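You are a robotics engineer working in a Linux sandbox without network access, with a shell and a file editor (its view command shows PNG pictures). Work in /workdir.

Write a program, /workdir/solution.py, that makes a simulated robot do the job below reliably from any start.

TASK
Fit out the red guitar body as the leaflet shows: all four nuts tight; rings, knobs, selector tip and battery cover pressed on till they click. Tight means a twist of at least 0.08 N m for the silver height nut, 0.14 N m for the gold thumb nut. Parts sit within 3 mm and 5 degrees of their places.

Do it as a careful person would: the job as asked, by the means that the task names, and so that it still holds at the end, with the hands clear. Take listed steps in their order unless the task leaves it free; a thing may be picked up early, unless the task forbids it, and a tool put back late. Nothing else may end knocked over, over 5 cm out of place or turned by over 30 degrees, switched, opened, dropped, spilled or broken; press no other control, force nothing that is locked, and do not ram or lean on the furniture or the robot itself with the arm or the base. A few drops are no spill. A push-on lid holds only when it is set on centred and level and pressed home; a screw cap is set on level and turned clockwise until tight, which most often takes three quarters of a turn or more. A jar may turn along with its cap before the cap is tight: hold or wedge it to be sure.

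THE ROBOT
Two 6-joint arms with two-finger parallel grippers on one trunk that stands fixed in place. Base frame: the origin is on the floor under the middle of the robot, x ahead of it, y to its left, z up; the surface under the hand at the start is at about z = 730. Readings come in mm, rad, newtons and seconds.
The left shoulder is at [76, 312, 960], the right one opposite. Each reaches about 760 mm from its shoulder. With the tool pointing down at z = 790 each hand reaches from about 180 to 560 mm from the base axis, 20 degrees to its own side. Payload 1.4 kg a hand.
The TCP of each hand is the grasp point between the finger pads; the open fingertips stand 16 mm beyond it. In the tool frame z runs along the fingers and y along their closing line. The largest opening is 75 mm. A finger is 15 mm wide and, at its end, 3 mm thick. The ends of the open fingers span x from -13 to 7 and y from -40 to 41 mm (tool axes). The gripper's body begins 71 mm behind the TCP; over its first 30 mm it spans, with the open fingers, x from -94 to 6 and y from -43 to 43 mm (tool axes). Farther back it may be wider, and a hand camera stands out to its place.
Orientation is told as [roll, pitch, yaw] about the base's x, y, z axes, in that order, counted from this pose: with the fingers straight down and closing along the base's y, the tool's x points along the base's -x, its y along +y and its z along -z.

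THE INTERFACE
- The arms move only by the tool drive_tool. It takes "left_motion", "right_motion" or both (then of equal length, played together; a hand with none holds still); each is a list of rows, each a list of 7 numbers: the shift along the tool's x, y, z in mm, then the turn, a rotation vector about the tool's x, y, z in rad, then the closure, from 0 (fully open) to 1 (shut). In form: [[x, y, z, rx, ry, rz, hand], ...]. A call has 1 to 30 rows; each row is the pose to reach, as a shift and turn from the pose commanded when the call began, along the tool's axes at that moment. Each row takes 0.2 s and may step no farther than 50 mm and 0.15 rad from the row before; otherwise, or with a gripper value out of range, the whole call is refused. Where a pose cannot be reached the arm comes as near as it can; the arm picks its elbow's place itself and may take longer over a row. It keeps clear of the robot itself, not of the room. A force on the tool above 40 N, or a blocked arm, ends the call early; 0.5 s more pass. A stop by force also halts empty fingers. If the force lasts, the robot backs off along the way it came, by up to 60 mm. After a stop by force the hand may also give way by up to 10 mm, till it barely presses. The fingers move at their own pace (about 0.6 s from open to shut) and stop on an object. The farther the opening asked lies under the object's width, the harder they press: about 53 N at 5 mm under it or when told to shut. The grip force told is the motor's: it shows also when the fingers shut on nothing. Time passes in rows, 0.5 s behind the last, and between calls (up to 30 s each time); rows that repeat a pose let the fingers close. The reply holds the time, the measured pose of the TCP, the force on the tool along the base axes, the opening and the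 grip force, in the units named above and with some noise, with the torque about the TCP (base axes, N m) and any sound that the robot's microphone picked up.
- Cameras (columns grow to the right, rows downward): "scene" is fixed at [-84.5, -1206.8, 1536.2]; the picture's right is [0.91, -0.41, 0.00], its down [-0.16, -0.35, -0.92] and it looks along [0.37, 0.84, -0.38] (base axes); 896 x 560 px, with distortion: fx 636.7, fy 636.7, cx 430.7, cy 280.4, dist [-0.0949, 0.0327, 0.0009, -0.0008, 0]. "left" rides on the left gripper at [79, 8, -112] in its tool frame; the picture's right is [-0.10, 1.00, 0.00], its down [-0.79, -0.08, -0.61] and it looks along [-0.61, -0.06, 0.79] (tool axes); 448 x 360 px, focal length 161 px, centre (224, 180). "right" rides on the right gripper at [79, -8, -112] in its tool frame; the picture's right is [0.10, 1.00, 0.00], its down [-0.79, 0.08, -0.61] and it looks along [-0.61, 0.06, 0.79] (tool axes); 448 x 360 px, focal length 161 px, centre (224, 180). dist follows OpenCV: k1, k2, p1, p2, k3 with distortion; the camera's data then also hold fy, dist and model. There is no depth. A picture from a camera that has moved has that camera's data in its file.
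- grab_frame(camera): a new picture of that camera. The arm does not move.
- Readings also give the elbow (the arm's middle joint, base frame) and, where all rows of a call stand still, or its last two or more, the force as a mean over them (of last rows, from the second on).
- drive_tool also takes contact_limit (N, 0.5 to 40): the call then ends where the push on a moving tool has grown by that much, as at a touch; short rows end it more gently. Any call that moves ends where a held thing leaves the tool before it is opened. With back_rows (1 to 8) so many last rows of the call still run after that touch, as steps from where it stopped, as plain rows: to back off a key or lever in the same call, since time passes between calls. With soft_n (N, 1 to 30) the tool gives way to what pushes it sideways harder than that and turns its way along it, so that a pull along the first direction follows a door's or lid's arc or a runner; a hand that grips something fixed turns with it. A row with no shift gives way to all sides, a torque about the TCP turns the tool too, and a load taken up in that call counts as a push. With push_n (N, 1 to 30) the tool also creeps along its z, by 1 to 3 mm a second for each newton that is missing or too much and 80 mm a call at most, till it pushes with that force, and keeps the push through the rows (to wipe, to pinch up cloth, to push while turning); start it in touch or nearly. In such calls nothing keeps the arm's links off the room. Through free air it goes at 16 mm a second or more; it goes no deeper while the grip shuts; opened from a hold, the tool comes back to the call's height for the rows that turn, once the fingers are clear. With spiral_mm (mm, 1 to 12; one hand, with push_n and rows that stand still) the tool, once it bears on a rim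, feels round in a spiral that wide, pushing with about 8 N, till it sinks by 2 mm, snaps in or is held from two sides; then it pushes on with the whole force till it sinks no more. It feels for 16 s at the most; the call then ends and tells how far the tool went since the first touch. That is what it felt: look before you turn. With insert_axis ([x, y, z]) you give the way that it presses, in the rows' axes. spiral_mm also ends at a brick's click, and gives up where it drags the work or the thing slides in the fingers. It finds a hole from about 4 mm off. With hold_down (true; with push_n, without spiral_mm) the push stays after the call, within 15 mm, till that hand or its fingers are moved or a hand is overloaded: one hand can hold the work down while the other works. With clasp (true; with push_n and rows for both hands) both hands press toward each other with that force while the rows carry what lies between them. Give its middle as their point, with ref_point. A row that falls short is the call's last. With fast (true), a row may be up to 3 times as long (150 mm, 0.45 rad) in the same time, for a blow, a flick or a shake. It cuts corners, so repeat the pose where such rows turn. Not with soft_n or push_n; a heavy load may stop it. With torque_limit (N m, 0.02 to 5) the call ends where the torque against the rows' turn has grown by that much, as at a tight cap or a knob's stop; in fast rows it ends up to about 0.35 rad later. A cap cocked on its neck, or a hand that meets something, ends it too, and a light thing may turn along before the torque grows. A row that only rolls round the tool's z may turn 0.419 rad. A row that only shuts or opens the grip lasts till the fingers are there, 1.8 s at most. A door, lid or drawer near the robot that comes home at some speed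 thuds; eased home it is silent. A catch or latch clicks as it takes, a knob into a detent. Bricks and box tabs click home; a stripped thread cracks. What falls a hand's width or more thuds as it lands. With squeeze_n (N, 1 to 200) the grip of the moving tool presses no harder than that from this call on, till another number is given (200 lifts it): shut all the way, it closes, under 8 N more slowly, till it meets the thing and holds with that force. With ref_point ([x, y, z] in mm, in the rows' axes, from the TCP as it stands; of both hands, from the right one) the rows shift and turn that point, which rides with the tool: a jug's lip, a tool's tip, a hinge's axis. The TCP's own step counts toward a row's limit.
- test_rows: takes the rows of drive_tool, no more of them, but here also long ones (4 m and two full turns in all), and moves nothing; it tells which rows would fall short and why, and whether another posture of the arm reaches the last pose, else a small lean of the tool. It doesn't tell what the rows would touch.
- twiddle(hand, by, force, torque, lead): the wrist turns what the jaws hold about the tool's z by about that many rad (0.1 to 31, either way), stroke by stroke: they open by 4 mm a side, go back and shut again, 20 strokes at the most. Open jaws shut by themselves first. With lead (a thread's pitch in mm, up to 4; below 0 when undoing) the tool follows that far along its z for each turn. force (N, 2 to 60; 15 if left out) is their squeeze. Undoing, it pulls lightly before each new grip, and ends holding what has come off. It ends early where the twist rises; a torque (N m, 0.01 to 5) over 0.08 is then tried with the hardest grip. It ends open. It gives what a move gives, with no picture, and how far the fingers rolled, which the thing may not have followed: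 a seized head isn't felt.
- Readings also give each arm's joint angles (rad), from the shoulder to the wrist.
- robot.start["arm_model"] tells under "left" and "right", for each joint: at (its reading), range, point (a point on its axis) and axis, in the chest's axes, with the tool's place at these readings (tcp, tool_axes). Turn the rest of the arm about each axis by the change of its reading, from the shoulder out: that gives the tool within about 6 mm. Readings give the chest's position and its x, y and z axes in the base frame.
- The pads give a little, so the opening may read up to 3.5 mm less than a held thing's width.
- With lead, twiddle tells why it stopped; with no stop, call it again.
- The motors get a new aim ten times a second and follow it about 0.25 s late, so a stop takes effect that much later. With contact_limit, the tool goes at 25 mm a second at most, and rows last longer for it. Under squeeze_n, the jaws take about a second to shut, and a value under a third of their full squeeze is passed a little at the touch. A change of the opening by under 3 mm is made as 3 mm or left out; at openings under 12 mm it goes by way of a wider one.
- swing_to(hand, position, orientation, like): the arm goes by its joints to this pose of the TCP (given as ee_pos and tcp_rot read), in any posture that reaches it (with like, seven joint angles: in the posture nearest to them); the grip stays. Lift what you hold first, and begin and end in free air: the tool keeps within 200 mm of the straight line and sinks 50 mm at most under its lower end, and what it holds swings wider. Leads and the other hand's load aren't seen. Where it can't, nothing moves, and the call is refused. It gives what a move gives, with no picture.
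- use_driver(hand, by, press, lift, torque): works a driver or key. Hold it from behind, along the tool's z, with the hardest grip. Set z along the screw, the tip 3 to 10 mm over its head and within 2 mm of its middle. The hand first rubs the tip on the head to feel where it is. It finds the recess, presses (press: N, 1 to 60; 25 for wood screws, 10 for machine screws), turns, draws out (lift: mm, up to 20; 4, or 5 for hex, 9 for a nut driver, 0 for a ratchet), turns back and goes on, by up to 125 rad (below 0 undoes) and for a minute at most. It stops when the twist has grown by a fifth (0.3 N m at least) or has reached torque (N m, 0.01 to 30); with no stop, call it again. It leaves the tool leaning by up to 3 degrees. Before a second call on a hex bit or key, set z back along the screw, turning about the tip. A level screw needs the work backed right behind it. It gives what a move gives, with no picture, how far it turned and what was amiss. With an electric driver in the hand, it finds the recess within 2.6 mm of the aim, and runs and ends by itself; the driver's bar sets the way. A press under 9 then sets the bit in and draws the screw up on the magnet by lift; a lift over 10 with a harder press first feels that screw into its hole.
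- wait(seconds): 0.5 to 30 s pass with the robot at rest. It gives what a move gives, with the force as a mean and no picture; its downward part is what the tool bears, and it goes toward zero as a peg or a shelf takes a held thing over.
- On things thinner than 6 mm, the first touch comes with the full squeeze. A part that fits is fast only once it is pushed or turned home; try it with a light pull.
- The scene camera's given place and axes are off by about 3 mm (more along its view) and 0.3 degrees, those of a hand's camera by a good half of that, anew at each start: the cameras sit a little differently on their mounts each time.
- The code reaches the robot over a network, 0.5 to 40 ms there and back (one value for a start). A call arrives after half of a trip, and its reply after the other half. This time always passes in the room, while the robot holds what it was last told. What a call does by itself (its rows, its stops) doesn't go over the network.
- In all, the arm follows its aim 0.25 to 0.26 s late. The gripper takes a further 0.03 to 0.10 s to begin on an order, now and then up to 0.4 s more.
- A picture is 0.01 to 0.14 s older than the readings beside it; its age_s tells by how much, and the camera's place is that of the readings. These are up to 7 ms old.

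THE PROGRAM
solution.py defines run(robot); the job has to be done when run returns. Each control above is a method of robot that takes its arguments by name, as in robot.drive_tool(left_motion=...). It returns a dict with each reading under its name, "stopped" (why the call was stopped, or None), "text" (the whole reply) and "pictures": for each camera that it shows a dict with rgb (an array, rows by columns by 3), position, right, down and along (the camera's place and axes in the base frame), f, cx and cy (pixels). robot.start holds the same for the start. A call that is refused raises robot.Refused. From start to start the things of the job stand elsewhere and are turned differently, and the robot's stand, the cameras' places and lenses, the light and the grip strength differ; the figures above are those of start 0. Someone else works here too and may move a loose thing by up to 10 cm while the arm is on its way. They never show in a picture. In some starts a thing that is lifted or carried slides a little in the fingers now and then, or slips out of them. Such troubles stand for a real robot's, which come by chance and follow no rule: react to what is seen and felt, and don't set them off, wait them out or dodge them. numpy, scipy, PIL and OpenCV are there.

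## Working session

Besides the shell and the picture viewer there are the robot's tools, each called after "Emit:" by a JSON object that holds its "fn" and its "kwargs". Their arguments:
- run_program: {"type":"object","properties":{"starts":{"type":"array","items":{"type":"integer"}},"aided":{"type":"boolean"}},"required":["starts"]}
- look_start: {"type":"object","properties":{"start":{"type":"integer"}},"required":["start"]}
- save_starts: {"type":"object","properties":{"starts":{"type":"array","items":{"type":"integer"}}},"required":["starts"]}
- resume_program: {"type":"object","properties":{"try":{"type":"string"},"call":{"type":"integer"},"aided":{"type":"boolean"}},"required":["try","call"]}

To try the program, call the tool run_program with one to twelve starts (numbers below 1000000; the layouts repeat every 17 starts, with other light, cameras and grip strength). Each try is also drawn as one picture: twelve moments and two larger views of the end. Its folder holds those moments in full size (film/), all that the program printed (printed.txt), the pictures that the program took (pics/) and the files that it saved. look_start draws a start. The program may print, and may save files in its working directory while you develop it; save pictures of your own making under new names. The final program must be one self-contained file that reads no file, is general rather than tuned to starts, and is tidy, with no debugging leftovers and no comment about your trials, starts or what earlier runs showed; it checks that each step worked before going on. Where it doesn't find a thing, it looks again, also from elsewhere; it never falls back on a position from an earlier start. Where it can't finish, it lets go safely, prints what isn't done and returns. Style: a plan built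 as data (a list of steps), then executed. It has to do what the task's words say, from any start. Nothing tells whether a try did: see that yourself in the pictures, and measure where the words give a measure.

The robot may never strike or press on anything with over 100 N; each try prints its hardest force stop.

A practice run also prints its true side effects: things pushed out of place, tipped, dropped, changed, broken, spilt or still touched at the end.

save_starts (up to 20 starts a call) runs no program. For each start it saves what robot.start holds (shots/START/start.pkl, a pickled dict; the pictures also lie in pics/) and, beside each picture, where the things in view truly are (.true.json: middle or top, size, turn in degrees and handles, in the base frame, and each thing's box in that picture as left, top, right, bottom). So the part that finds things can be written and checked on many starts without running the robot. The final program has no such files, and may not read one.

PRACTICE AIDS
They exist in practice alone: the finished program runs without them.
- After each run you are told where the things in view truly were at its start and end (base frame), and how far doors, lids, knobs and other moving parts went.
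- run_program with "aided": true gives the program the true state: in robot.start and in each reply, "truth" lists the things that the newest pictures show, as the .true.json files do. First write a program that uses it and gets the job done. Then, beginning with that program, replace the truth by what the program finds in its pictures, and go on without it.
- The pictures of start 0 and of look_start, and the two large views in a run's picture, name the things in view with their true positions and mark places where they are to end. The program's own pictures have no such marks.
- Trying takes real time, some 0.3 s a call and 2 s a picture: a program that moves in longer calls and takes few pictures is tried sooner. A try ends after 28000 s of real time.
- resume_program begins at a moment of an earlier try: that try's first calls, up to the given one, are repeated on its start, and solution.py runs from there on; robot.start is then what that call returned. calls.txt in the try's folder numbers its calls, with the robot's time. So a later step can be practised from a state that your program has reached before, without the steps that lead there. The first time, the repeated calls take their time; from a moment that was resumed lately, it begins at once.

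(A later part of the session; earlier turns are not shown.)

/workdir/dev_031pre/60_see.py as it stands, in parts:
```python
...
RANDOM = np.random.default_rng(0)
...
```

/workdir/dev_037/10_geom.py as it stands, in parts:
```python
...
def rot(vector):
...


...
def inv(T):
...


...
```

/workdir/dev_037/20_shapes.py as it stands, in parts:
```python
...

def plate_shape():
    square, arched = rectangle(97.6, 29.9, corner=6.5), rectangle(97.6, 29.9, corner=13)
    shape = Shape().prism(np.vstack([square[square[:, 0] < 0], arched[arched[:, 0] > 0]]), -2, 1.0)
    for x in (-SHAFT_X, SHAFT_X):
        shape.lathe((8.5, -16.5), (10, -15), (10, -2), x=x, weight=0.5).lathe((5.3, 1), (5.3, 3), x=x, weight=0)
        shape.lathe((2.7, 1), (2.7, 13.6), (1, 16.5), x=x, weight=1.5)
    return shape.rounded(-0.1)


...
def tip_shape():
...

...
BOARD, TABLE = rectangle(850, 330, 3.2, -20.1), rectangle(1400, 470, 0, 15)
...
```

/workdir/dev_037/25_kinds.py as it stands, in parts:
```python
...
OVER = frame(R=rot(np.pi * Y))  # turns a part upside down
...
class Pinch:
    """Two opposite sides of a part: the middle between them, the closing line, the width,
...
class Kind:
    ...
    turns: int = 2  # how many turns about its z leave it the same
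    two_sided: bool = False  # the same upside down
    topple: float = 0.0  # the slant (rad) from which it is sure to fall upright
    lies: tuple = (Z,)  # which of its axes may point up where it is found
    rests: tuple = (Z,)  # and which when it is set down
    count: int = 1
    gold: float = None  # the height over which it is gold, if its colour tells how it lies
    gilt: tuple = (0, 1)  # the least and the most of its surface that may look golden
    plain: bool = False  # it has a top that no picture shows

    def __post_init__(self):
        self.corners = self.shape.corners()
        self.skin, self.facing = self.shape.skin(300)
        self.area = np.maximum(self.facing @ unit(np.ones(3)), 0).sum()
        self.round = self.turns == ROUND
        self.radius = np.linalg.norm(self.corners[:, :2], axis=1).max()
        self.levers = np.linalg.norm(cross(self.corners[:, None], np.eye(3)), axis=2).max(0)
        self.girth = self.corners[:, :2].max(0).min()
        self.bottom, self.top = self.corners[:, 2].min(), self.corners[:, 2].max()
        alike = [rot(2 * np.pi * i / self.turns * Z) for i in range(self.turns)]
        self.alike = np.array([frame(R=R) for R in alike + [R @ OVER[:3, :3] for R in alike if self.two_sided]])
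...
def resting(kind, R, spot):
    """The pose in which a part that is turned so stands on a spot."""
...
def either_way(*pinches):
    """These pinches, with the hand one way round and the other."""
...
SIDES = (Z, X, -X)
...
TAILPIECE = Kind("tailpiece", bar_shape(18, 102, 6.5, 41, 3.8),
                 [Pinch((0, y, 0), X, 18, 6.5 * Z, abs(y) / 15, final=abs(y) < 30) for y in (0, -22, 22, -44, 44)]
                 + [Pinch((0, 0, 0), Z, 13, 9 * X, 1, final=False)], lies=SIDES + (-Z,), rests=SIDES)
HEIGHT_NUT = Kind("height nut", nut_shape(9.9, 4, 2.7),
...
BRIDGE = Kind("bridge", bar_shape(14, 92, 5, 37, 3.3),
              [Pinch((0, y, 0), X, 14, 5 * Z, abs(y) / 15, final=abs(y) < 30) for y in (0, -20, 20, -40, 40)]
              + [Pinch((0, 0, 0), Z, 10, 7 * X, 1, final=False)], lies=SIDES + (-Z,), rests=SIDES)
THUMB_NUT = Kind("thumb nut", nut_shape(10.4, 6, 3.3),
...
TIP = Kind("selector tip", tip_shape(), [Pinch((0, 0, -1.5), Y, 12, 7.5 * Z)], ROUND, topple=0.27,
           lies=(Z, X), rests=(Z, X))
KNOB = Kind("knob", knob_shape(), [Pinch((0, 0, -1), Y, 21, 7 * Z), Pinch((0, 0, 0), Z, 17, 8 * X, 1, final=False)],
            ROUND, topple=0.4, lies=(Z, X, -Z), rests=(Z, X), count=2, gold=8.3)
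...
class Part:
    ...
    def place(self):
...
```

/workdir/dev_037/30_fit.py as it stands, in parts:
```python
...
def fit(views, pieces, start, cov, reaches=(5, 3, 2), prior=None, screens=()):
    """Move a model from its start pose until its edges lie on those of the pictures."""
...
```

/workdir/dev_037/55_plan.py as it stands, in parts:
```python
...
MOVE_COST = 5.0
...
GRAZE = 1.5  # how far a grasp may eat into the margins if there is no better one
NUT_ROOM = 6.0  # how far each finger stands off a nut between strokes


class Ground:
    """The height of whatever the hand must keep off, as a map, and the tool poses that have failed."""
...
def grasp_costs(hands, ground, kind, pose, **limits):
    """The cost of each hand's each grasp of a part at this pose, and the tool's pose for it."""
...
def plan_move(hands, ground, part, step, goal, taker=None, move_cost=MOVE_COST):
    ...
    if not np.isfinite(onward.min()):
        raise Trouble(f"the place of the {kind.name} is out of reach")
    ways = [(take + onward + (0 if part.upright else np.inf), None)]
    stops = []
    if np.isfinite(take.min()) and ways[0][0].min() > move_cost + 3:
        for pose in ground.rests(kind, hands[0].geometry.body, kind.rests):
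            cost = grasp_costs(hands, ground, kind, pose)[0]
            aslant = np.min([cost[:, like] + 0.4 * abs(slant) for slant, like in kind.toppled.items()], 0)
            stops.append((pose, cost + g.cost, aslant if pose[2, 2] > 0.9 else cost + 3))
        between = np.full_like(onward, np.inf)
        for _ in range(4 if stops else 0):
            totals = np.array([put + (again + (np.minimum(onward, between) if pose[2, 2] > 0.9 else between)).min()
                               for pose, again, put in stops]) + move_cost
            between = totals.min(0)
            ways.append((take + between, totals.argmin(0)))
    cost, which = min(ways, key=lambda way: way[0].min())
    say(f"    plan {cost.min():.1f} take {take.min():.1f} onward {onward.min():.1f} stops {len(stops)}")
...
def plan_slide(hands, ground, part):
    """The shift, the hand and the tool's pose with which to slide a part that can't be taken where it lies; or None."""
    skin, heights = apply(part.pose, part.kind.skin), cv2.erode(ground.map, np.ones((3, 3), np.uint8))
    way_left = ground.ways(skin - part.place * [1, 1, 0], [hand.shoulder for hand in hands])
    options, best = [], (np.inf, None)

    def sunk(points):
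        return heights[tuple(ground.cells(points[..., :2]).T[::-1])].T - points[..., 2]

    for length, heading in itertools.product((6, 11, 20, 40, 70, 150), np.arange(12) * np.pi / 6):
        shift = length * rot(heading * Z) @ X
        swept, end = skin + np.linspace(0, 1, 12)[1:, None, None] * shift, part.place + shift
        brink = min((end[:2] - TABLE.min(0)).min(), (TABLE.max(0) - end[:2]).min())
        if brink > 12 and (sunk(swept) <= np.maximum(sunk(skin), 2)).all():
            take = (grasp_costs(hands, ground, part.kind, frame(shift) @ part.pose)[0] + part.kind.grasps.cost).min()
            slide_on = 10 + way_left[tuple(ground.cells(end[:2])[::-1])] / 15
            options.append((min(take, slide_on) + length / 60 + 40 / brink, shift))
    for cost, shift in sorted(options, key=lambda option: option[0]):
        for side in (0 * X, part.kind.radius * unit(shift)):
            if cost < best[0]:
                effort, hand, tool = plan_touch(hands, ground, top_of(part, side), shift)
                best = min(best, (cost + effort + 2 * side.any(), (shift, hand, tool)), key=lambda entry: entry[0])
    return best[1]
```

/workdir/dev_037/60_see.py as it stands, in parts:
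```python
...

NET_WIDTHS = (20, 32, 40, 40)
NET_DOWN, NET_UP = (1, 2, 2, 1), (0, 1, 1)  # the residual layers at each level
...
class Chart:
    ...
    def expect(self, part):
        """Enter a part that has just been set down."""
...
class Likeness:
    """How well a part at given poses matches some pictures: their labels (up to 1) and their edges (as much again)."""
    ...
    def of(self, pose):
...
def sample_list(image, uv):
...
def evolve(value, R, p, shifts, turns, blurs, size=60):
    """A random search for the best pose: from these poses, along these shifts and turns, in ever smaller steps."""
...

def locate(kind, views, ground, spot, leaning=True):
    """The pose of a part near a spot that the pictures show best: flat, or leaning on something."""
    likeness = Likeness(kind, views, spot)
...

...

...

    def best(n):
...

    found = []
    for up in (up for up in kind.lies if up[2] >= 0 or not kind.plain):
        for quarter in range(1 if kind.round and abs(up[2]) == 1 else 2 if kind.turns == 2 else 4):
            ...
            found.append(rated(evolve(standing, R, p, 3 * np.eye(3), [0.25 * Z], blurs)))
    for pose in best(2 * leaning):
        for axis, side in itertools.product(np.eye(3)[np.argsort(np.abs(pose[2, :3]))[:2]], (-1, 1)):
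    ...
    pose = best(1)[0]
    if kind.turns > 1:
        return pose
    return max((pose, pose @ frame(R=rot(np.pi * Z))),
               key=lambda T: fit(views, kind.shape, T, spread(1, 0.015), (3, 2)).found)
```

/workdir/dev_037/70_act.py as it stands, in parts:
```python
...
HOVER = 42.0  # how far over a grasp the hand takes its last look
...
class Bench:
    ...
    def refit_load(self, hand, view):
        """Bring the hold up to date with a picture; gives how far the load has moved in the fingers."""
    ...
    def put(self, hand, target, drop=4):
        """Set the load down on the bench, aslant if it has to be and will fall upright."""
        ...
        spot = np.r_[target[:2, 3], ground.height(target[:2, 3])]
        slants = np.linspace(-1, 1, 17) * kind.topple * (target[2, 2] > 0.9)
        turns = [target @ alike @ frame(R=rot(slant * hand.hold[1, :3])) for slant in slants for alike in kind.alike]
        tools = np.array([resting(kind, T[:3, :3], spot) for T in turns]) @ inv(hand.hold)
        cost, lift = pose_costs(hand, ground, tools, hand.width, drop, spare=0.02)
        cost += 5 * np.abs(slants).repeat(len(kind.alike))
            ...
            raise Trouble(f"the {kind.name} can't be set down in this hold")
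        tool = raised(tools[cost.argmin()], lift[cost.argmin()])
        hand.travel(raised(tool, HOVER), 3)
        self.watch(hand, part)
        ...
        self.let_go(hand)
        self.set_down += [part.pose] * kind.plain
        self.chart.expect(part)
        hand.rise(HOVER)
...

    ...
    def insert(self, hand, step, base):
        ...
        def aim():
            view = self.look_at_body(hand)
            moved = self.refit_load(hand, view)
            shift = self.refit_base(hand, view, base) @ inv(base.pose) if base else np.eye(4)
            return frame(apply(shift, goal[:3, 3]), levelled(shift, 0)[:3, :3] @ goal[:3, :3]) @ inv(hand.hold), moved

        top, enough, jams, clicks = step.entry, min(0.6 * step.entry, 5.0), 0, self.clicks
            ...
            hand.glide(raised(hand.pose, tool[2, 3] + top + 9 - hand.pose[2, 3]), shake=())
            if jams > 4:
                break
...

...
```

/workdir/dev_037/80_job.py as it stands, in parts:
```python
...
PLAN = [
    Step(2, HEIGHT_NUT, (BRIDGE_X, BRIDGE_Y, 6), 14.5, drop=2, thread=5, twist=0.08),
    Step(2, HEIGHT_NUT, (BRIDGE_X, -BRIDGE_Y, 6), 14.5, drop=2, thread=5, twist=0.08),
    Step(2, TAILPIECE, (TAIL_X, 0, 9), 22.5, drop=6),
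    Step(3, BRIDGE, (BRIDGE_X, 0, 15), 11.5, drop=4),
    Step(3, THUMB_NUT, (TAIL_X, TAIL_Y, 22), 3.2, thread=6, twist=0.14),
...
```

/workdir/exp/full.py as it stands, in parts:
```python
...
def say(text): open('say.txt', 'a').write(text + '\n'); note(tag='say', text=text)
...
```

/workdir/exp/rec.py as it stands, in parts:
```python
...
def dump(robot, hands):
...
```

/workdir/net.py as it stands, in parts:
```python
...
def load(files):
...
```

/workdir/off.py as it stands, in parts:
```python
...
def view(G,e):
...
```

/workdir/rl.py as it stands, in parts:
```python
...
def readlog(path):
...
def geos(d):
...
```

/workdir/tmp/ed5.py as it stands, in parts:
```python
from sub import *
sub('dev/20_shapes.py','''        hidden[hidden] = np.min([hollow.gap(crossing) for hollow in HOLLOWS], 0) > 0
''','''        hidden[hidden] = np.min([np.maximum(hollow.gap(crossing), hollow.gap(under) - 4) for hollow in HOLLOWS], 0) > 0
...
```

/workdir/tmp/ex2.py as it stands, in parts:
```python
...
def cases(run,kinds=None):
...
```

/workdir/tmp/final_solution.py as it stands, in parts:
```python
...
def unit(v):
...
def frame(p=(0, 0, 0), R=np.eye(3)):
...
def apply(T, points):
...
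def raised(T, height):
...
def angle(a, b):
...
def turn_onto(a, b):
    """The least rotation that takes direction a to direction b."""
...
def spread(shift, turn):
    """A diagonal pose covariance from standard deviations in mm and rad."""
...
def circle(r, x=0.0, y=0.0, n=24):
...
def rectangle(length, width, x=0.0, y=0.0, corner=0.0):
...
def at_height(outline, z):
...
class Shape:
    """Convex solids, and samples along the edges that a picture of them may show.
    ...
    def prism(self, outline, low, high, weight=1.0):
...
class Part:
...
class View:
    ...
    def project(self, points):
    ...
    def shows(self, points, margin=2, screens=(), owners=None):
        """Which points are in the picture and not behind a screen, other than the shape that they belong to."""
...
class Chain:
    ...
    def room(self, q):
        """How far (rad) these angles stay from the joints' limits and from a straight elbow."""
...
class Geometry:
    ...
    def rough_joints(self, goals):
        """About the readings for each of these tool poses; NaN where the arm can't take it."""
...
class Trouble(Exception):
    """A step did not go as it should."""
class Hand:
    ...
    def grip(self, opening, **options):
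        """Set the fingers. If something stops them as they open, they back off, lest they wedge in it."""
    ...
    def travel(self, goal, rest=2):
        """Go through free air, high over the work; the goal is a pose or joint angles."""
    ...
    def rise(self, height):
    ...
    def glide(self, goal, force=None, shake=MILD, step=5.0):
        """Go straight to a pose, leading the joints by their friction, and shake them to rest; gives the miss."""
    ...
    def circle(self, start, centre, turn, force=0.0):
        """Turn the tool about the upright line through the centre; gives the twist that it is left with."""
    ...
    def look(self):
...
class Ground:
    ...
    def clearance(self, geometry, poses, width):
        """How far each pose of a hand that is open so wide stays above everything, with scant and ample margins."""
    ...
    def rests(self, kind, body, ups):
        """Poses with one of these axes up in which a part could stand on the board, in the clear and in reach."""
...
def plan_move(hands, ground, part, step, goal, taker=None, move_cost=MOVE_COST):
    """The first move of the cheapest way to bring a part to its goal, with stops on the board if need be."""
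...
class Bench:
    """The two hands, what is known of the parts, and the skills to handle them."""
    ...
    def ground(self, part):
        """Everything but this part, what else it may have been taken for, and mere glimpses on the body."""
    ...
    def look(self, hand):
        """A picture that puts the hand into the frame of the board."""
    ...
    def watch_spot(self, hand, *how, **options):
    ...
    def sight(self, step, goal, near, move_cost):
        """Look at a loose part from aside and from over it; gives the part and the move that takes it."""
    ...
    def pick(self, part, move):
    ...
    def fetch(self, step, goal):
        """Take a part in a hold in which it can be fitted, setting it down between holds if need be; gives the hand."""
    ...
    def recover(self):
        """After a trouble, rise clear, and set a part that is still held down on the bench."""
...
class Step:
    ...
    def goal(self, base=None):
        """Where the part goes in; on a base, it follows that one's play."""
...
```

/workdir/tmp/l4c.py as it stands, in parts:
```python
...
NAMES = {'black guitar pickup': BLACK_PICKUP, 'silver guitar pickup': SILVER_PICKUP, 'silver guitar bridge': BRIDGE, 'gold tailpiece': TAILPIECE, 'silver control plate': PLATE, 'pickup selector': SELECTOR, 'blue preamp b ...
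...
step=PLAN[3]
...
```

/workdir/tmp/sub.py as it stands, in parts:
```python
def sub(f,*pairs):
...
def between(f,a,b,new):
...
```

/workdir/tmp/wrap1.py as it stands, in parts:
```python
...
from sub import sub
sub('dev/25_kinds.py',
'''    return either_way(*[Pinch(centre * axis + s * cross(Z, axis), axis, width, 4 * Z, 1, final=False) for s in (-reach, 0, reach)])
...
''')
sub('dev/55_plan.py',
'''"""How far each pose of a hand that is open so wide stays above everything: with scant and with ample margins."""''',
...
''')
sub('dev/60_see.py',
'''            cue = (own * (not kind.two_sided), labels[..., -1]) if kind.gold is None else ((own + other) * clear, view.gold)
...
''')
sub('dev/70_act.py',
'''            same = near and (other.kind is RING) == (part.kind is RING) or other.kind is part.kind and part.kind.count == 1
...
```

```bash
cd /workdir && cat > tmp/ed.py <<'E'
from sub import *
sub('dev/20_shapes.py','''def plate_shape():''','''def saddles_shape():
    shape = Shape()
    for y in (np.arange(6) - 2.5) * 10.4:
        shape.prism(rectangle(6, 8, 0, y), 5, 8.5)
    return shape


def plate_shape():''')
sub('dev/25_kinds.py','''    plain: bool = False  # it has a top that no picture shows
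''','''    plain: bool = False  # it has a top that no picture shows
    bore: bool = False  # a dark hole shows when it stands on its head
    crest: Shape = None  # whose edges tell where its top is when it lies on its side
    rolls: bool = False  # from its side, it has to be rolled upright about its y
''',
'''                 + [Pinch((0, 0, 0), Z, 13, 9 * X, 1, final=False)], lies=SIDES + (-Z,), rests=SIDES)''',
'''                 + either_way(Pinch((0, 0, 0), Z, 13, 9 * X, 1, final=False)), lies=SIDES, rests=SIDES, rolls=True)''',
'''              + [Pinch((0, 0, 0), Z, 10, 7 * X, 1, final=False)], lies=SIDES + (-Z,), rests=SIDES)''',
'''              + either_way(Pinch((0, 0, 0), Z, 10, 7 * X, 1, final=False)),
              lies=SIDES, rests=SIDES, crest=saddles_shape(), rolls=True)''',
'''           lies=(Z, X), rests=(Z, X))
KNOB''','''           lies=(Z, X, -Z), rests=(Z, X), bore=True, crest=tip_shape())
KNOB''')
sub('dev/55_plan.py','''NUT_ROOM = 6.0  # how far each finger stands off a nut between strokes
''','''NUT_ROOM = 6.0  # how far each finger stands off a nut between strokes
ROLLS = np.array([-0.65, 0.65])  # the slants from which a bar that is held by its top and bottom falls upright
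ROLLING = dict(room=1.5, cant_limit=0.85)  # how near and how far aslant the fingers may come for that
''',
'''            stops.append((pose, cost + g.cost''','''            for roll in ROLLS if kind.rolls and pose[2, 2] > 0.9 and part.pose[2, 2] < 0.7 else ():
                rolled = resting(kind, pose[:3, :3] @ rot(roll * Y), pose[:3, 3] + kind.bottom * Z)
                aslant = np.minimum(aslant, grasp_costs(hands, ground, kind, rolled, drop=1, **ROLLING)[0])
            stops.append((pose, cost + g.cost''',
'''    for length, heading in''','''    def brink(place):
        return min((place[:2] - TABLE.min(0)).min(), (TABLE.max(0) - place[:2]).min())

    least = max(12, min(brink(part.place) - 1, part.kind.radius + 12))
    for length, heading in''',
'''        brink = min((end[:2] - TABLE.min(0)).min(), (TABLE.max(0) - end[:2]).min())
        if brink > 12 and''','''        if brink(end) > least and''','40 / brink, shift','40 / brink(end), shift')
sub('dev/60_see.py','''if up[2] >= 0 or not kind.plain):''','''if up[2] >= 0 or not (kind.plain or kind.bore)):''',
'''    for pose in best(2 * leaning):''','''    if kind.rolls:  # only their edges tell a bar's faces apart
        value, _ = max(found, key=lambda entry: entry[0] + 2.5 * fit(views, kind.shape, entry[1], FLAT, (3, 2)).score)
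        found = [entry for entry in found if entry[0] <= value]
    for pose in best(2 * leaning):''',
'''def locate(kind''','''def shows_bore(kind, view, pose):
    """Whether there is a dark spot in the middle of the upper end of a part that stands."""
    disc = at_height(np.vstack([circle(r) for r in (0.5, 1.5, 2.5, 3.2)]), kind.top)
    red = sample_list(view.pixels, view.project(apply(pose, disc))[0])[:, 0]
    return red.min() < 0.55 * red.max() and view.shows(apply(pose, disc)).all()


def heading(kind, views, pose):
    """Of the two ways in which a part on its side may point, the one that its crest bears out."""
    likeness = Likeness(kind, views, pose[:3, 3])

    def value(T):
        R, p = np.array([T[:3, :3]] * 60), T[:3, 3] + RANDOM.normal(size=(60, 3)) * [1, 1, 0]
        near = evolve(likeness, R, p, [X, Y], [Z / max(kind.radius, 10)], (1.2, 0.5, 0.5, 0.5))
        T = fit(views, kind.shape, T, FLAT, (3, 2)).pose
        crest = fit(views, kind.crest, T, spread(0.3, 0.003), (2,), screens=[(kind.shape, T)] * kind.rolls)
        return likeness.of(near) + np.log(crest.found + 0.1)

    turned = pose @ frame(R=rot(np.pi * unit(pose[2, :3] * [1, 1, 0])))
    return max((pose, turned), key=value)


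def locate(kind''',
'''    if kind.turns > 1:
        return pose
''','''    if kind.crest and abs(pose[2, 2]) < 0.5:
        return heading(kind, views, pose)
    if kind.bore and pose[2, 2] > 0.9 and np.mean([shows_bore(kind, view, pose) for view in views]) >= 0.5:
        return pose @ OVER
    if kind.turns > 1:
        return pose
''',
'''NET_WIDTHS = (''','''FLAT = spread([1.5, 1.5, 0.3], 0.015)  # how far off the pose of a part that lies flat may be
NET_WIDTHS = (''')
sub('dev/70_act.py','''        slants = np.linspace(-1, 1, 17) * kind.topple * (target[2, 2] > 0.9)
        turns = [target @ alike @ frame(R=rot(slant * hand.hold[1, :3])) for slant in slants for alike in kind.alike]
''','''        slants, axis = np.linspace(-1, 1, 17) * kind.topple * (target[2, 2] > 0.9), hand.hold[1, :3]
        rolled = kind.rolls and target[2, 2] > 0.9 and abs(axis[2]) > 0.9
        slants, axis, limits = (ROLLS, Y, ROLLING) if rolled else (slants, axis, {})
        turns = [target @ alike @ frame(R=rot(slant * axis)) for slant in slants for alike in kind.alike]
''','hand.width, drop, spare=0.02)','hand.width, drop, spare=0.02, **limits)',
'''        tool = raised(tools[cost.argmin()], lift[cost.argmin()])
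''','''        tool = raised(tools[cost.argmin()], -1.5 if rolled else lift[cost.argmin()])
''',
'''        self.set_down += [part.pose] * kind.plain
''','''        if rolled:
            hand.glide(hand.pose @ frame(-20 * Z), shake=())
        self.set_down += [part.pose] * kind.plain
''',
'''            moved = self.refit_load(hand, view)
''','''            moved = self.refit_load(hand, view)
            if step.clicks and moved > 4:
                raise Trouble(f"the {part.kind.name} has slid too far in the fingers to be pressed on straight")
''',
'''            if jams > 4:''','''            if jams > (2 if step.clicks else 4):''')
E
./r.sh tmp/ed.py && cat > tmp/t3.py <<'E'
from ex2 import *
if sys.argv[1]=='tip':
    out,_=pickle.load(open('/workdir/data/ex2_tip.pkl','rb')); want={}
    for i,(c,d) in enumerate(zip(out,out[1:])):
        if c['run']==d['run'] and c['t'] and d['t'] and 80<c['t']['tilt']<100 and (d['t']['tilt']or 0) in(0,180) and abs(c['pose'][2,2])<.3: want[i]=d['t']['tilt']==180
    n=collections.Counter(); B={0:[],180:[]}
    for i,c in enumerate(cases('tip')):
        if i in want:
            good=c['pose']@OVER if want[i] else c['pose']; r=heading(TIP,c['vs'],c['pose'])[:3,2]@good[:3,2]>0; n[r]+=1
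            if not r: print('wrong',c['run'],len(c['vs']))
        elif c['t'] and (c['t']['tilt'] or 0) in B and c['pose'][2,2]>.9:
            for v in c['vs']:
                disc=at_height(np.vstack([circle(r) for r in (0.5,1.5,2.5,3.2)]),TIP.top); red=sample_list(v.pixels,v.project(apply(c['pose'],disc))[0])[:,0]
                B[c['t']['tilt'] or 0].append(red.min()/red.max() if v.shows(apply(c['pose'],disc)).all() else 1.01)
    print(n,np.sort(B[0])[:12].round(2),len(B[0]),np.sort(B[180])[::-1][:12].round(2),len(B[180]))
else:
    for c in cases('037',['bridge']):
        if c['t'] and c['run'].endswith('229') and 60<(c['t']['tilt'] or 0)<100:
            P=locate(BRIDGE,c['vs'],Ground(c['others']),c['spot']); print(len(c['vs']),P[:3,2].round(1),round(np.linalg.norm(P[:3,3]-c['true']),1),end='; ')
E
(./r.sh tmp/t3.py tip > tmp/o0 2>&1 & ./r.sh tmp/t3.py bar > tmp/o1 2>&1; wait); cat tmp/o0 tmp/o1 | tail -30
```

```text
Counter({np.True_: 70}) [0.57 0.73 0.74 0.75 0.76 0.76 0.77 0.78 0.78 0.78 0.78 0.78] 209 [0.63 0.55 0.54 0.53 0.49 0.48 0.46 0.46 0.45 0.42 0.41 0.41] 30
1 [ 0.2 -0.1  1. ] 3.9; 2 [-0.1  0.1  1. ] 2.4; 1 [0.2 0.  1. ] 5.1; 2 [ 1. -0. -0.] 1.5; 1 [ 1. -0.  0.] 1.5; 1 [ 1. -0. -0.] 1.1; 1 [-1.  0. -0.] 0.8; 2 [ 1. -0. -0.] 1.1; 1 [ 1. -0. -0.] 0.4; 1 [-1.   0.  -0.1] 1.6; 1 [ 1. -0.  0.] 0.9; 1 [ 1. -0. -0.] 1.0; 1 [-1.   0.  -0.1] 1.7; 1 [ 1. -0.  0.] 3.0; 1 [ 1. -0.  0.] 0.8; 1 [-1.  0.  0.] 0.9; 1 [ 1. -0. -0.] 0.9; 1 [ 1. -0. -0.] 185.4; 1 [-1.  0.  0.] 1.1; 1 [ 1. -0. -0.] 0.7; 
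```

```bash
cd /workdir && cat > tmp/ed.py <<'E'
from sub import *
between('dev/60_see.py','def shows_bore(','def heading(','''def shows_bore(kind, views, pose):
    """Whether there is a dark spot in the middle of the upper end of a part that stands."""
    disc = apply(pose, at_height(np.vstack([circle(r) for r in (0.5, 1.5, 2.5, 3.2)]), kind.top))
    reds = [sample_list(view.pixels, view.project(disc)[0])[:, 0] for view in views if view.shows(disc).all()]
    return sum(0.64 - red.min() / (red.max() + 1) for red in reds) > 0


''')
sub('dev/60_see.py','np.mean([shows_bore(kind, view, pose) for view in views]) >= 0.5','shows_bore(kind, views, pose)',
'''        value, _ = max(found, key=lambda entry: entry[0] + 2.5 * fit(views, kind.shape, entry[1], FLAT, (3, 2)).score)
        found = [entry for entry in found if entry[0] <= value]
''','''        _, pose = max(found, key=lambda entry: entry[0] + 2.5 * fit(views, kind.shape, entry[1], FLAT, (3, 2)).score)
        found = [entry for entry in found if pose[2, 2] > 0.5 or entry[1][2, 2] < 0.5]
''')
E
./r.sh tmp/ed.py && cat > tmp/t4.py <<'E'
from ex2 import *
def feats(kind,views,pose):
    likeness=Likeness(kind,views,pose[:3,3]); out=[]
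    for T in (pose,pose@frame(R=rot(np.pi*unit(pose[2,:3]*[1,1,0])))):
        R,p=np.array([T[:3,:3]]*60),T[:3,3]+RANDOM.normal(size=(60,3))*[1,1,0]
        near=evolve(likeness,R,p,[X,Y],[Z/max(kind.radius,10)],(1.2,.5,.5,.5))
        T=fit(views,kind.shape,T,FLAT,(3,2)).pose
        c=fit(views,kind.crest,T,spread(.3,.003),(2,),screens=[(kind.shape,T)]*kind.rolls); out.append([likeness.of(near),np.log(c.found+.1),np.log(c.score+.01),c.score])
    return np.subtract(*out)
R=[]
if sys.argv[1]=='tip':
    out,_=pickle.load(open('/workdir/data/ex2_tip.pkl','rb')); want={}
    for i,(c,d) in enumerate(zip(out,out[1:])):
        if c['run']==d['run'] and c['t'] and d['t'] and 80<c['t']['tilt']<100 and (d['t']['tilt']or 0) in(0,180) and abs(c['pose'][2,2])<.3: want[i]=d['t']['tilt']==180
    for i,c in enumerate(cases('tip')):
        if i in want: R.append(feats(TIP,c['vs'],c['pose']@OVER if want[i] else c['pose']))
else:
    for c in cases('037',['bridge']):
        if c['t'] and c['run'].endswith('229') and 60<(c['t']['tilt'] or 0)<100:
            P=locate(BRIDGE,c['vs'],Ground(c['others']),c['spot']); print(P[:3,2].round(1),end=' ')
            if abs(P[2,2])<.5 and np.linalg.norm(P[:3,3]-c['true'])<9: R.append(feats(BRIDGE,c['vs'],P)*np.sign(P[0,2]))
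R=np.array(R); print()
for w in ([1,1,0,0],[1,0,1,0],[1,0,0,3],[1,0,0,5],[0,0,0,1],[.5,0,0,3]): s=R@w; print(w,np.sort(s)[:5].round(2),round(s.mean()/s.std(),2))
E
(./r.sh tmp/t4.py tip > tmp/o0 2>&1 & ./r.sh tmp/t4.py bar > tmp/o1 2>&1; wait); cat tmp/o0 tmp/o1 | tail -30
```

```text
[1, 1, 0, 0] [0.02 0.06 0.1  0.13 0.14] 2.58
[1, 0, 1, 0] [-0.16  0.02  0.02  0.03  0.04] 1.39
[1, 0, 0, 3] [-0.26  0.05  0.08  0.09  0.09] 1.5
[1, 0, 0, 5] [-0.39  0.09  0.13  0.13  0.16] 1.55
[0, 0, 0, 1] [-0.07  0.02  0.02  0.02  0.03] 1.63
[0.5, 0, 0, 3] [-0.23  0.05  0.08  0.08  0.09] 1.56
[0.2 0.  1. ] [-0.1 -0.   1. ] [0.2 0.  1. ] [ 1. -0. -0.] [ 1.  0. -0.] [ 1. -0. -0.] [-1.  0.  0.] [ 1. -0. -0.] [ 1. -0. -0.] [-1.   0.  -0.1] [ 1. -0.  0.] [ 1. -0. -0.] [-1.   0.  -0.1] [1.  0.  0.3] [ 1. -0. -0.] [-1.  0.  0.] [ 1. -0.  0.] [ 1.  -0.  -0.1] [-1.  0.  0.] [ 1. -0. -0.] 
[1, 1, 0, 0] [-0.42 -0.4  -0.38 -0.26 -0.07] 0.72
[1, 0, 1, 0] [0.07 0.09 0.16 0.18 0.18] 1.21
[1, 0, 0, 3] [0.08 0.12 0.24 0.25 0.27] 1.52
[1, 0, 0, 5] [0.12 0.22 0.42 0.45 0.47] 1.53
[0, 0, 0, 1] [0.02 0.05 0.08 0.1  0.1 ] 1.53
[0.5, 0, 0, 3] [0.07 0.13 0.25 0.28 0.29] 1.53
```

```bash
cd /workdir && cat > tmp/ed.py <<'E'
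from sub import *
sub('dev/60_see.py','entry[0] + 2.5 * fit(','entry[0] + 4 * fit(',
'likeness.of(near) + np.log(crest.found + 0.1)','likeness.of(near) + (3 * crest.score if kind.rolls else np.log(crest.found + 0.1))')
E
./r.sh tmp/ed.py; ( (./r.sh tmp/t3.py bar; echo; ./r.sh tmp/e6.py lean bridge tailpiece;  ./r.sh tmp/e6.py flat bridge tailpiece) > tmp/o0 2>&1 & (./r.sh tmp/e6.py 036 bridge tailpiece; ./r.sh tmp/e6.py 035 bridge tailpiece) > tmp/o1 2>&1; wait); cat tmp/o0 tmp/o1 | cut -c1-600 | tail -40
```

```text
1 [0.2 0.  1. ] 1.7; 2 [-0.1 -0.   1. ] 1.3; 1 [0.2 0.  1. ] 5.1; 2 [ 1. -0. -0.] 1.3; 1 [ 1. -0.  0.] 1.5; 1 [ 1. -0. -0.] 1.1; 1 [ 1. -0.  0.] 0.8; 2 [ 1. -0. -0.] 1.1; 1 [ 1. -0. -0.] 0.4; 1 [-1.   0.  -0.1] 1.6; 1 [ 1. -0.  0.] 0.9; 1 [ 1. -0. -0.] 1.0; 1 [ 1.  -0.   0.1] 1.7; 1 [ 1. -0.  0.] 3.0; 1 [ 1. -0.  0.] 0.8; 1 [ 1. -0. -0.] 0.9; 1 [ 1. -0. -0.] 0.9; 1 [ 1. -0. -0.] 185.4; 1 [ 1. -0. -0.] 1.1; 1 [ 1. -0. -0.] 0.7; 
4 bad 0.0 multi bad 0.0 mean 1.026942460323032 s/case 1.3581703305244446
140 [636, 639] tailpiece T 0 err 4.4 T0 [1.03 0.73] [0.81 0.71]
16 bad 1.0 multi bad 1.0 mean 1.109791278910032 s/case 1.4849372059106827
204 [480, 483] bridge T 0 err 86.4 T0 [ 0.88 -1.18] [0.81 0.11]
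204 [483] bridge T 0 err 135.8 T74 [-0.06] [0.41]
204 [492] bridge T 0 err 3.3 T41 [0.64] [0.61]
215 [571, 574] tailpiece T 0 err 68.9 T0 [ 1.19 -1.18] [0.77 0.08]
215 [574] tailpiece T 0 err 25.8 T18 [0.32] [0.46]
217 [429, 433] tailpiece T 0 err 57.9 T0 [ 1.06 -1.05] [0.79 0.13]
217 [433] tailpiece T 0 err 16.4 T10 [0.65] [0.57]
59 bad 7.0 multi bad 3.0 mean 1.361555856827494 s/case 1.3547198004641776
202 [534] bridge T 0 err 0.2 T7 [0.95] [0.68]
55 bad 1.0 multi bad 0.0 mean 0.7708607259728644 s/case 1.265121672370217
```

```bash
cd /workdir && cat > tmp/ed.py <<'E'
from sub import *
between('dev/60_see.py','    if kind.rolls:  # only','    for pose in best(2 * leaning):','''    if kind.rolls:  # only its edges tell that a bar lies on its side
        scores = [fit(views, kind.shape, pose, FLAT, (3, 2)).score for _, pose in found]
        i = np.argmax([value + 4 * score for (value, _), score in zip(found, scores)])
        if found[i][1][2, 2] < 0.5 and scores[i] > 0.6:
            found, leaning = [found[i]], False
''')
E
./r.sh tmp/ed.py; cat > exp/tb.py <<'E'
CAP = 760
FULL = list(PLAN); del PLAN[1:]
def tilt_of(bench, kind):
    return [t.get('tilt') for t in bench.hands[0].robot.truth or [] if NAMES.get(t['name']) is kind]
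def fetch_again(bench, step):
    for _ in range(3):
        try:
            hand = bench.fetch(step, step.goal()); say(f'  RESULT holds final, true tilt {tilt_of(bench, step.kind)}'); print('RESULT', step.kind.name, tilt_of(bench, step.kind)); return hand
        except Trouble as e: say(f'  TROUBLE {e}'); bench.recover()
def do_step(bench, _):
    global heading
    robot = bench.hands[0].robot; which = int(abs(robot.start['left_ee_pos'][0]) * 10) % 4
    kind = (TIP, BRIDGE, TAILPIECE, BRIDGE)[which]; step = next(s for s in FULL if s.kind is kind)
    say(f"{kind.name} t {robot.t:.0f} call {robot.n} real {time.time() - T0:.0f}"); dump(robot, bench.hands)
    if kind is TIP:
        right = heading; heading = lambda k, v, p: right(k, v, p) @ OVER
        for p in bench.parts:
            if p.kind is TIP: p.seen_at = np.inf
        part, move = bench.sight(step, step.goal(), None, MOVE_COST); heading = right
        bench.pick(part, move); bench.put(move.hand, move.target); say(f'  MADE {tilt_of(bench, kind)} real {time.time() - T0:.0f}')
        fetch_again(bench, step); return
    for _ in range(3):
        hand = fetch_again(bench, step); part = hand.load; ground = bench.ground(part); tools = []
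        for T in ground.rests(kind, hand.geometry.body, (Z,)):
            for roll in (-1.22, 1.22):
                for alike in kind.alike: tools.append(resting(kind, (T @ frame(R=rot(roll * Y)) @ alike)[:3, :3], T[:3, 3] + kind.bottom * Z) @ inv(hand.hold))
        tools = np.array(tools); cost, lift = np.full(len(tools), np.inf), np.zeros(len(tools))
        for i, T in enumerate(tools):
            slack = hand.chain.room(hand.geometry.rough_joints(np.array([T, raised(T, 60)]))).min()
            if slack > 0.08 and T[2, 2] < -0.15:
                lift[i] = max(0, -ground.clearance(hand.geometry, T[None], hand.width + 6)[0, 0]); cost[i] = lift[i] + 0.5 / slack
        tool = raised(tools[cost.argmin()], lift[cost.argmin()]); say(f'  laying: cost {cost.min():.1f} lift {lift[cost.argmin()]:.1f}')
        hand.travel(raised(tool, HOVER), 3); bench.look(hand); hand.glide(tool)
        spot = (tool @ hand.hold)[:3, 3]; hand.load = None; hand.grip(hand.width + 8); hand.glide(hand.pose @ frame(-25 * Z), shake=()); hand.rise(HOVER)
        part.pose, part.seen_at = resting(kind, (tool @ hand.hold)[:3, :3], np.r_[spot[:2], -36]), np.inf; bench.chart.expect(part); bench.watch_spot(hand, part.place, 230)
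        say(f'  MADE {tilt_of(bench, kind)} real {time.time() - T0:.0f}'); print('MADE', tilt_of(bench, kind))
        if 60 < (tilt_of(bench, kind) or [0])[0] < 120: break
    fetch_again(bench, step)
E
cat > tmp/t5.py <<'E'
from rl import *
d=readlog('/workdir/runs/037_start229'); G=geos(d)
class R:
    start=d['start']; truth=None
    class Refused(Exception): pass
b=Bench(R()); import lib; lib.say=print
for h in b.hands: h.geometry.body=G[h.side].body; h.geometry.errors=G[h.side].errors; h.ground=b.bare
for kind,up,spot in ((BRIDGE,X,(-214,82,-36)),(BRIDGE,X,(-229,-145,-36)),(TAILPIECE,X,(250,-100,-36)),(TAILPIECE,X,(300,80,-36)),(TIP,-Z,(292,-78,-36))):
    step=next(s for s in PLAN if s.kind is kind)
    for yaw in (0,1.6,3.1):
        t=time.time(); part=Part(kind,resting(kind,rot(yaw*Z)@turn_onto(up,Z) if up[2]>=0 else OVER[:3,:3],np.array(spot,float))); m=plan_move(b.hands,Ground([]),part,step,step.goal())
        print(kind.name,yaw,m and (m.hand.side,m.width,m.target[:3,3].round(),m.target[2,2].round(2),(inv(m.tool)@part.pose)[:3,3].round(1),round(np.degrees(angle(m.tool[:3,2],-Z)))),'%.1fs'%(time.time()-t))
E
(./r.sh tmp/t3.py bar > tmp/o0 2>&1 & ./r.sh tmp/t5.py > tmp/o1 2>&1; wait); cat tmp/o0 tmp/o1 | cut -c1-600 | tail -40; ./b.sh tb
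```

```text
1 [ 1. -0.  0.] 0.4; 2 [ 1. -0. -0.] 0.9; 1 [ 1. -0. -0.] 0.7; 2 [ 1. -0. -0.] 1.4; 1 [ 1. -0. -0.] 1.5; 1 [ 1. -0. -0.] 2.6; 1 [ 1. -0. -0.] 1.2; 2 [ 1. -0. -0.] 1.0; 1 [ 1. -0.  0.] 0.1; 1 [ 1. -0.  0.] 0.3; 1 [ 1. -0. -0.] 0.9; 1 [ 1. -0. -0.] 0.8; 1 [ 1. -0.  0.] 0.6; 1 [ 1. -0. -0.] 0.7; 1 [ 1. -0.  0.] 0.7; 1 [ 1. -0.  0.] 1.0; 1 [ 1. -0. -0.] 1.0; 1 [-1.   0.   0.2] 182.4; 1 [ 1. -0. -0.] 1.3; 1 [ 1. -0. -0.] 0.9;     plan 20.8 take 3.2 onward 3.8 stops 144
bridge 0 ('left', np.float64(10.0), array([-306., -102.,  -31.]), np.float64(1.0), array([ 5.,  0., 15.]), 38) 11.2s
    plan inf take inf onward 3.8 stops 0
bridge 1.6 None 0.1s
    plan 20.8 take 3.2 onward 3.8 stops 144
bridge 3.1 ('left', np.float64(10.0), array([-234., -108.,  -31.]), np.float64(1.0), array([ 5.,  0., 15.]), 38) 9.9s
    plan 19.2 take 2.2 onward 3.8 stops 144
bridge 0 ('left', np.float64(10.0), array([-234., -108.,  -31.]), np.float64(1.0), array([ 1.,  0., 16.]), 0) 9.5s
    plan 19.1 take 2.1 onward 3.8 stops 144
bridge 1.6 ('left', np.float64(10.0), array([-234., -108.,  -31.]), np.float64(1.0), array([ 1., -0., 16.]), 0) 9.6s
    plan 19.2 take 2.2 onward 3.8 stops 144
bridge 3.1 ('left', np.float64(10.0), array([-234., -108.,  -31.]), np.float64(1.0), array([ 1., -0., 16.]), 0) 9.2s
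    plan 19.1 take 2.1 onward 3.5 stops 120
tailpiece 0 ('right', np.float64(13.0), array([-240., -102.,  -29.]), np.float64(1.0), array([ 2.,  0., 19.]), 15) 7.1s
    plan 18.5 take 2.1 onward 3.5 stops 120
tailpiece 1.6 ('right', np.float64(13.0), array([-240., -102.,  -29.]), np.float64(1.0), array([-3.,  0., 16.]), 8) 6.2s
    plan 18.7 take 2.1 onward 3.5 stops 120
tailpiece 3.1 ('right', np.float64(13.0), array([-240., -102.,  -29.]), np.float64(1.0), array([ 4., -0., 16.]), 15) 6.3s
    plan 19.5 take 2.8 onward 3.5 stops 120
tailpiece 0 ('right', np.float64(13.0), array([-240., -102.,  -29.]), np.float64(1.0), array([ 5.,  0., 16.]), 30) 6.0s
    plan inf take inf onward 3.5 stops 0
tailpiece 1.6 None 0.1s
    plan 19.6 take 2.8 onward 3.5 stops 120
tailpiece 3.1 ('right', np.float64(13.0), array([-240., -102.,  -29.]), np.float64(1.0), array([ 5., -0., 16.]), 30) 6.3s
    plan 25.4 take 1.1 onward 1.8 stops 63
selector tip 0 ('right', np.float64(12.0), array([ 372., -132.,  -30.]), np.float64(0.0), array([ 3.1,  0. , 13.2]), 38) 4.1s
    plan 25.4 take 1.1 onward 1.8 stops 63
selector tip 1.6 ('right', np.float64(12.0), array([ 372., -132.,  -30.]), np.float64(0.0), array([ 3.1,  0. , 13.2]), 38) 3.7s
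    plan 25.4 take 1.1 onward 1.8 stops 63
selector tip 3.1 ('right', np.float64(12.0), array([ 372., -132.,  -30.]), np.float64(0.0), array([ 3.1,  0. , 13.2]), 38) 3.9s
```

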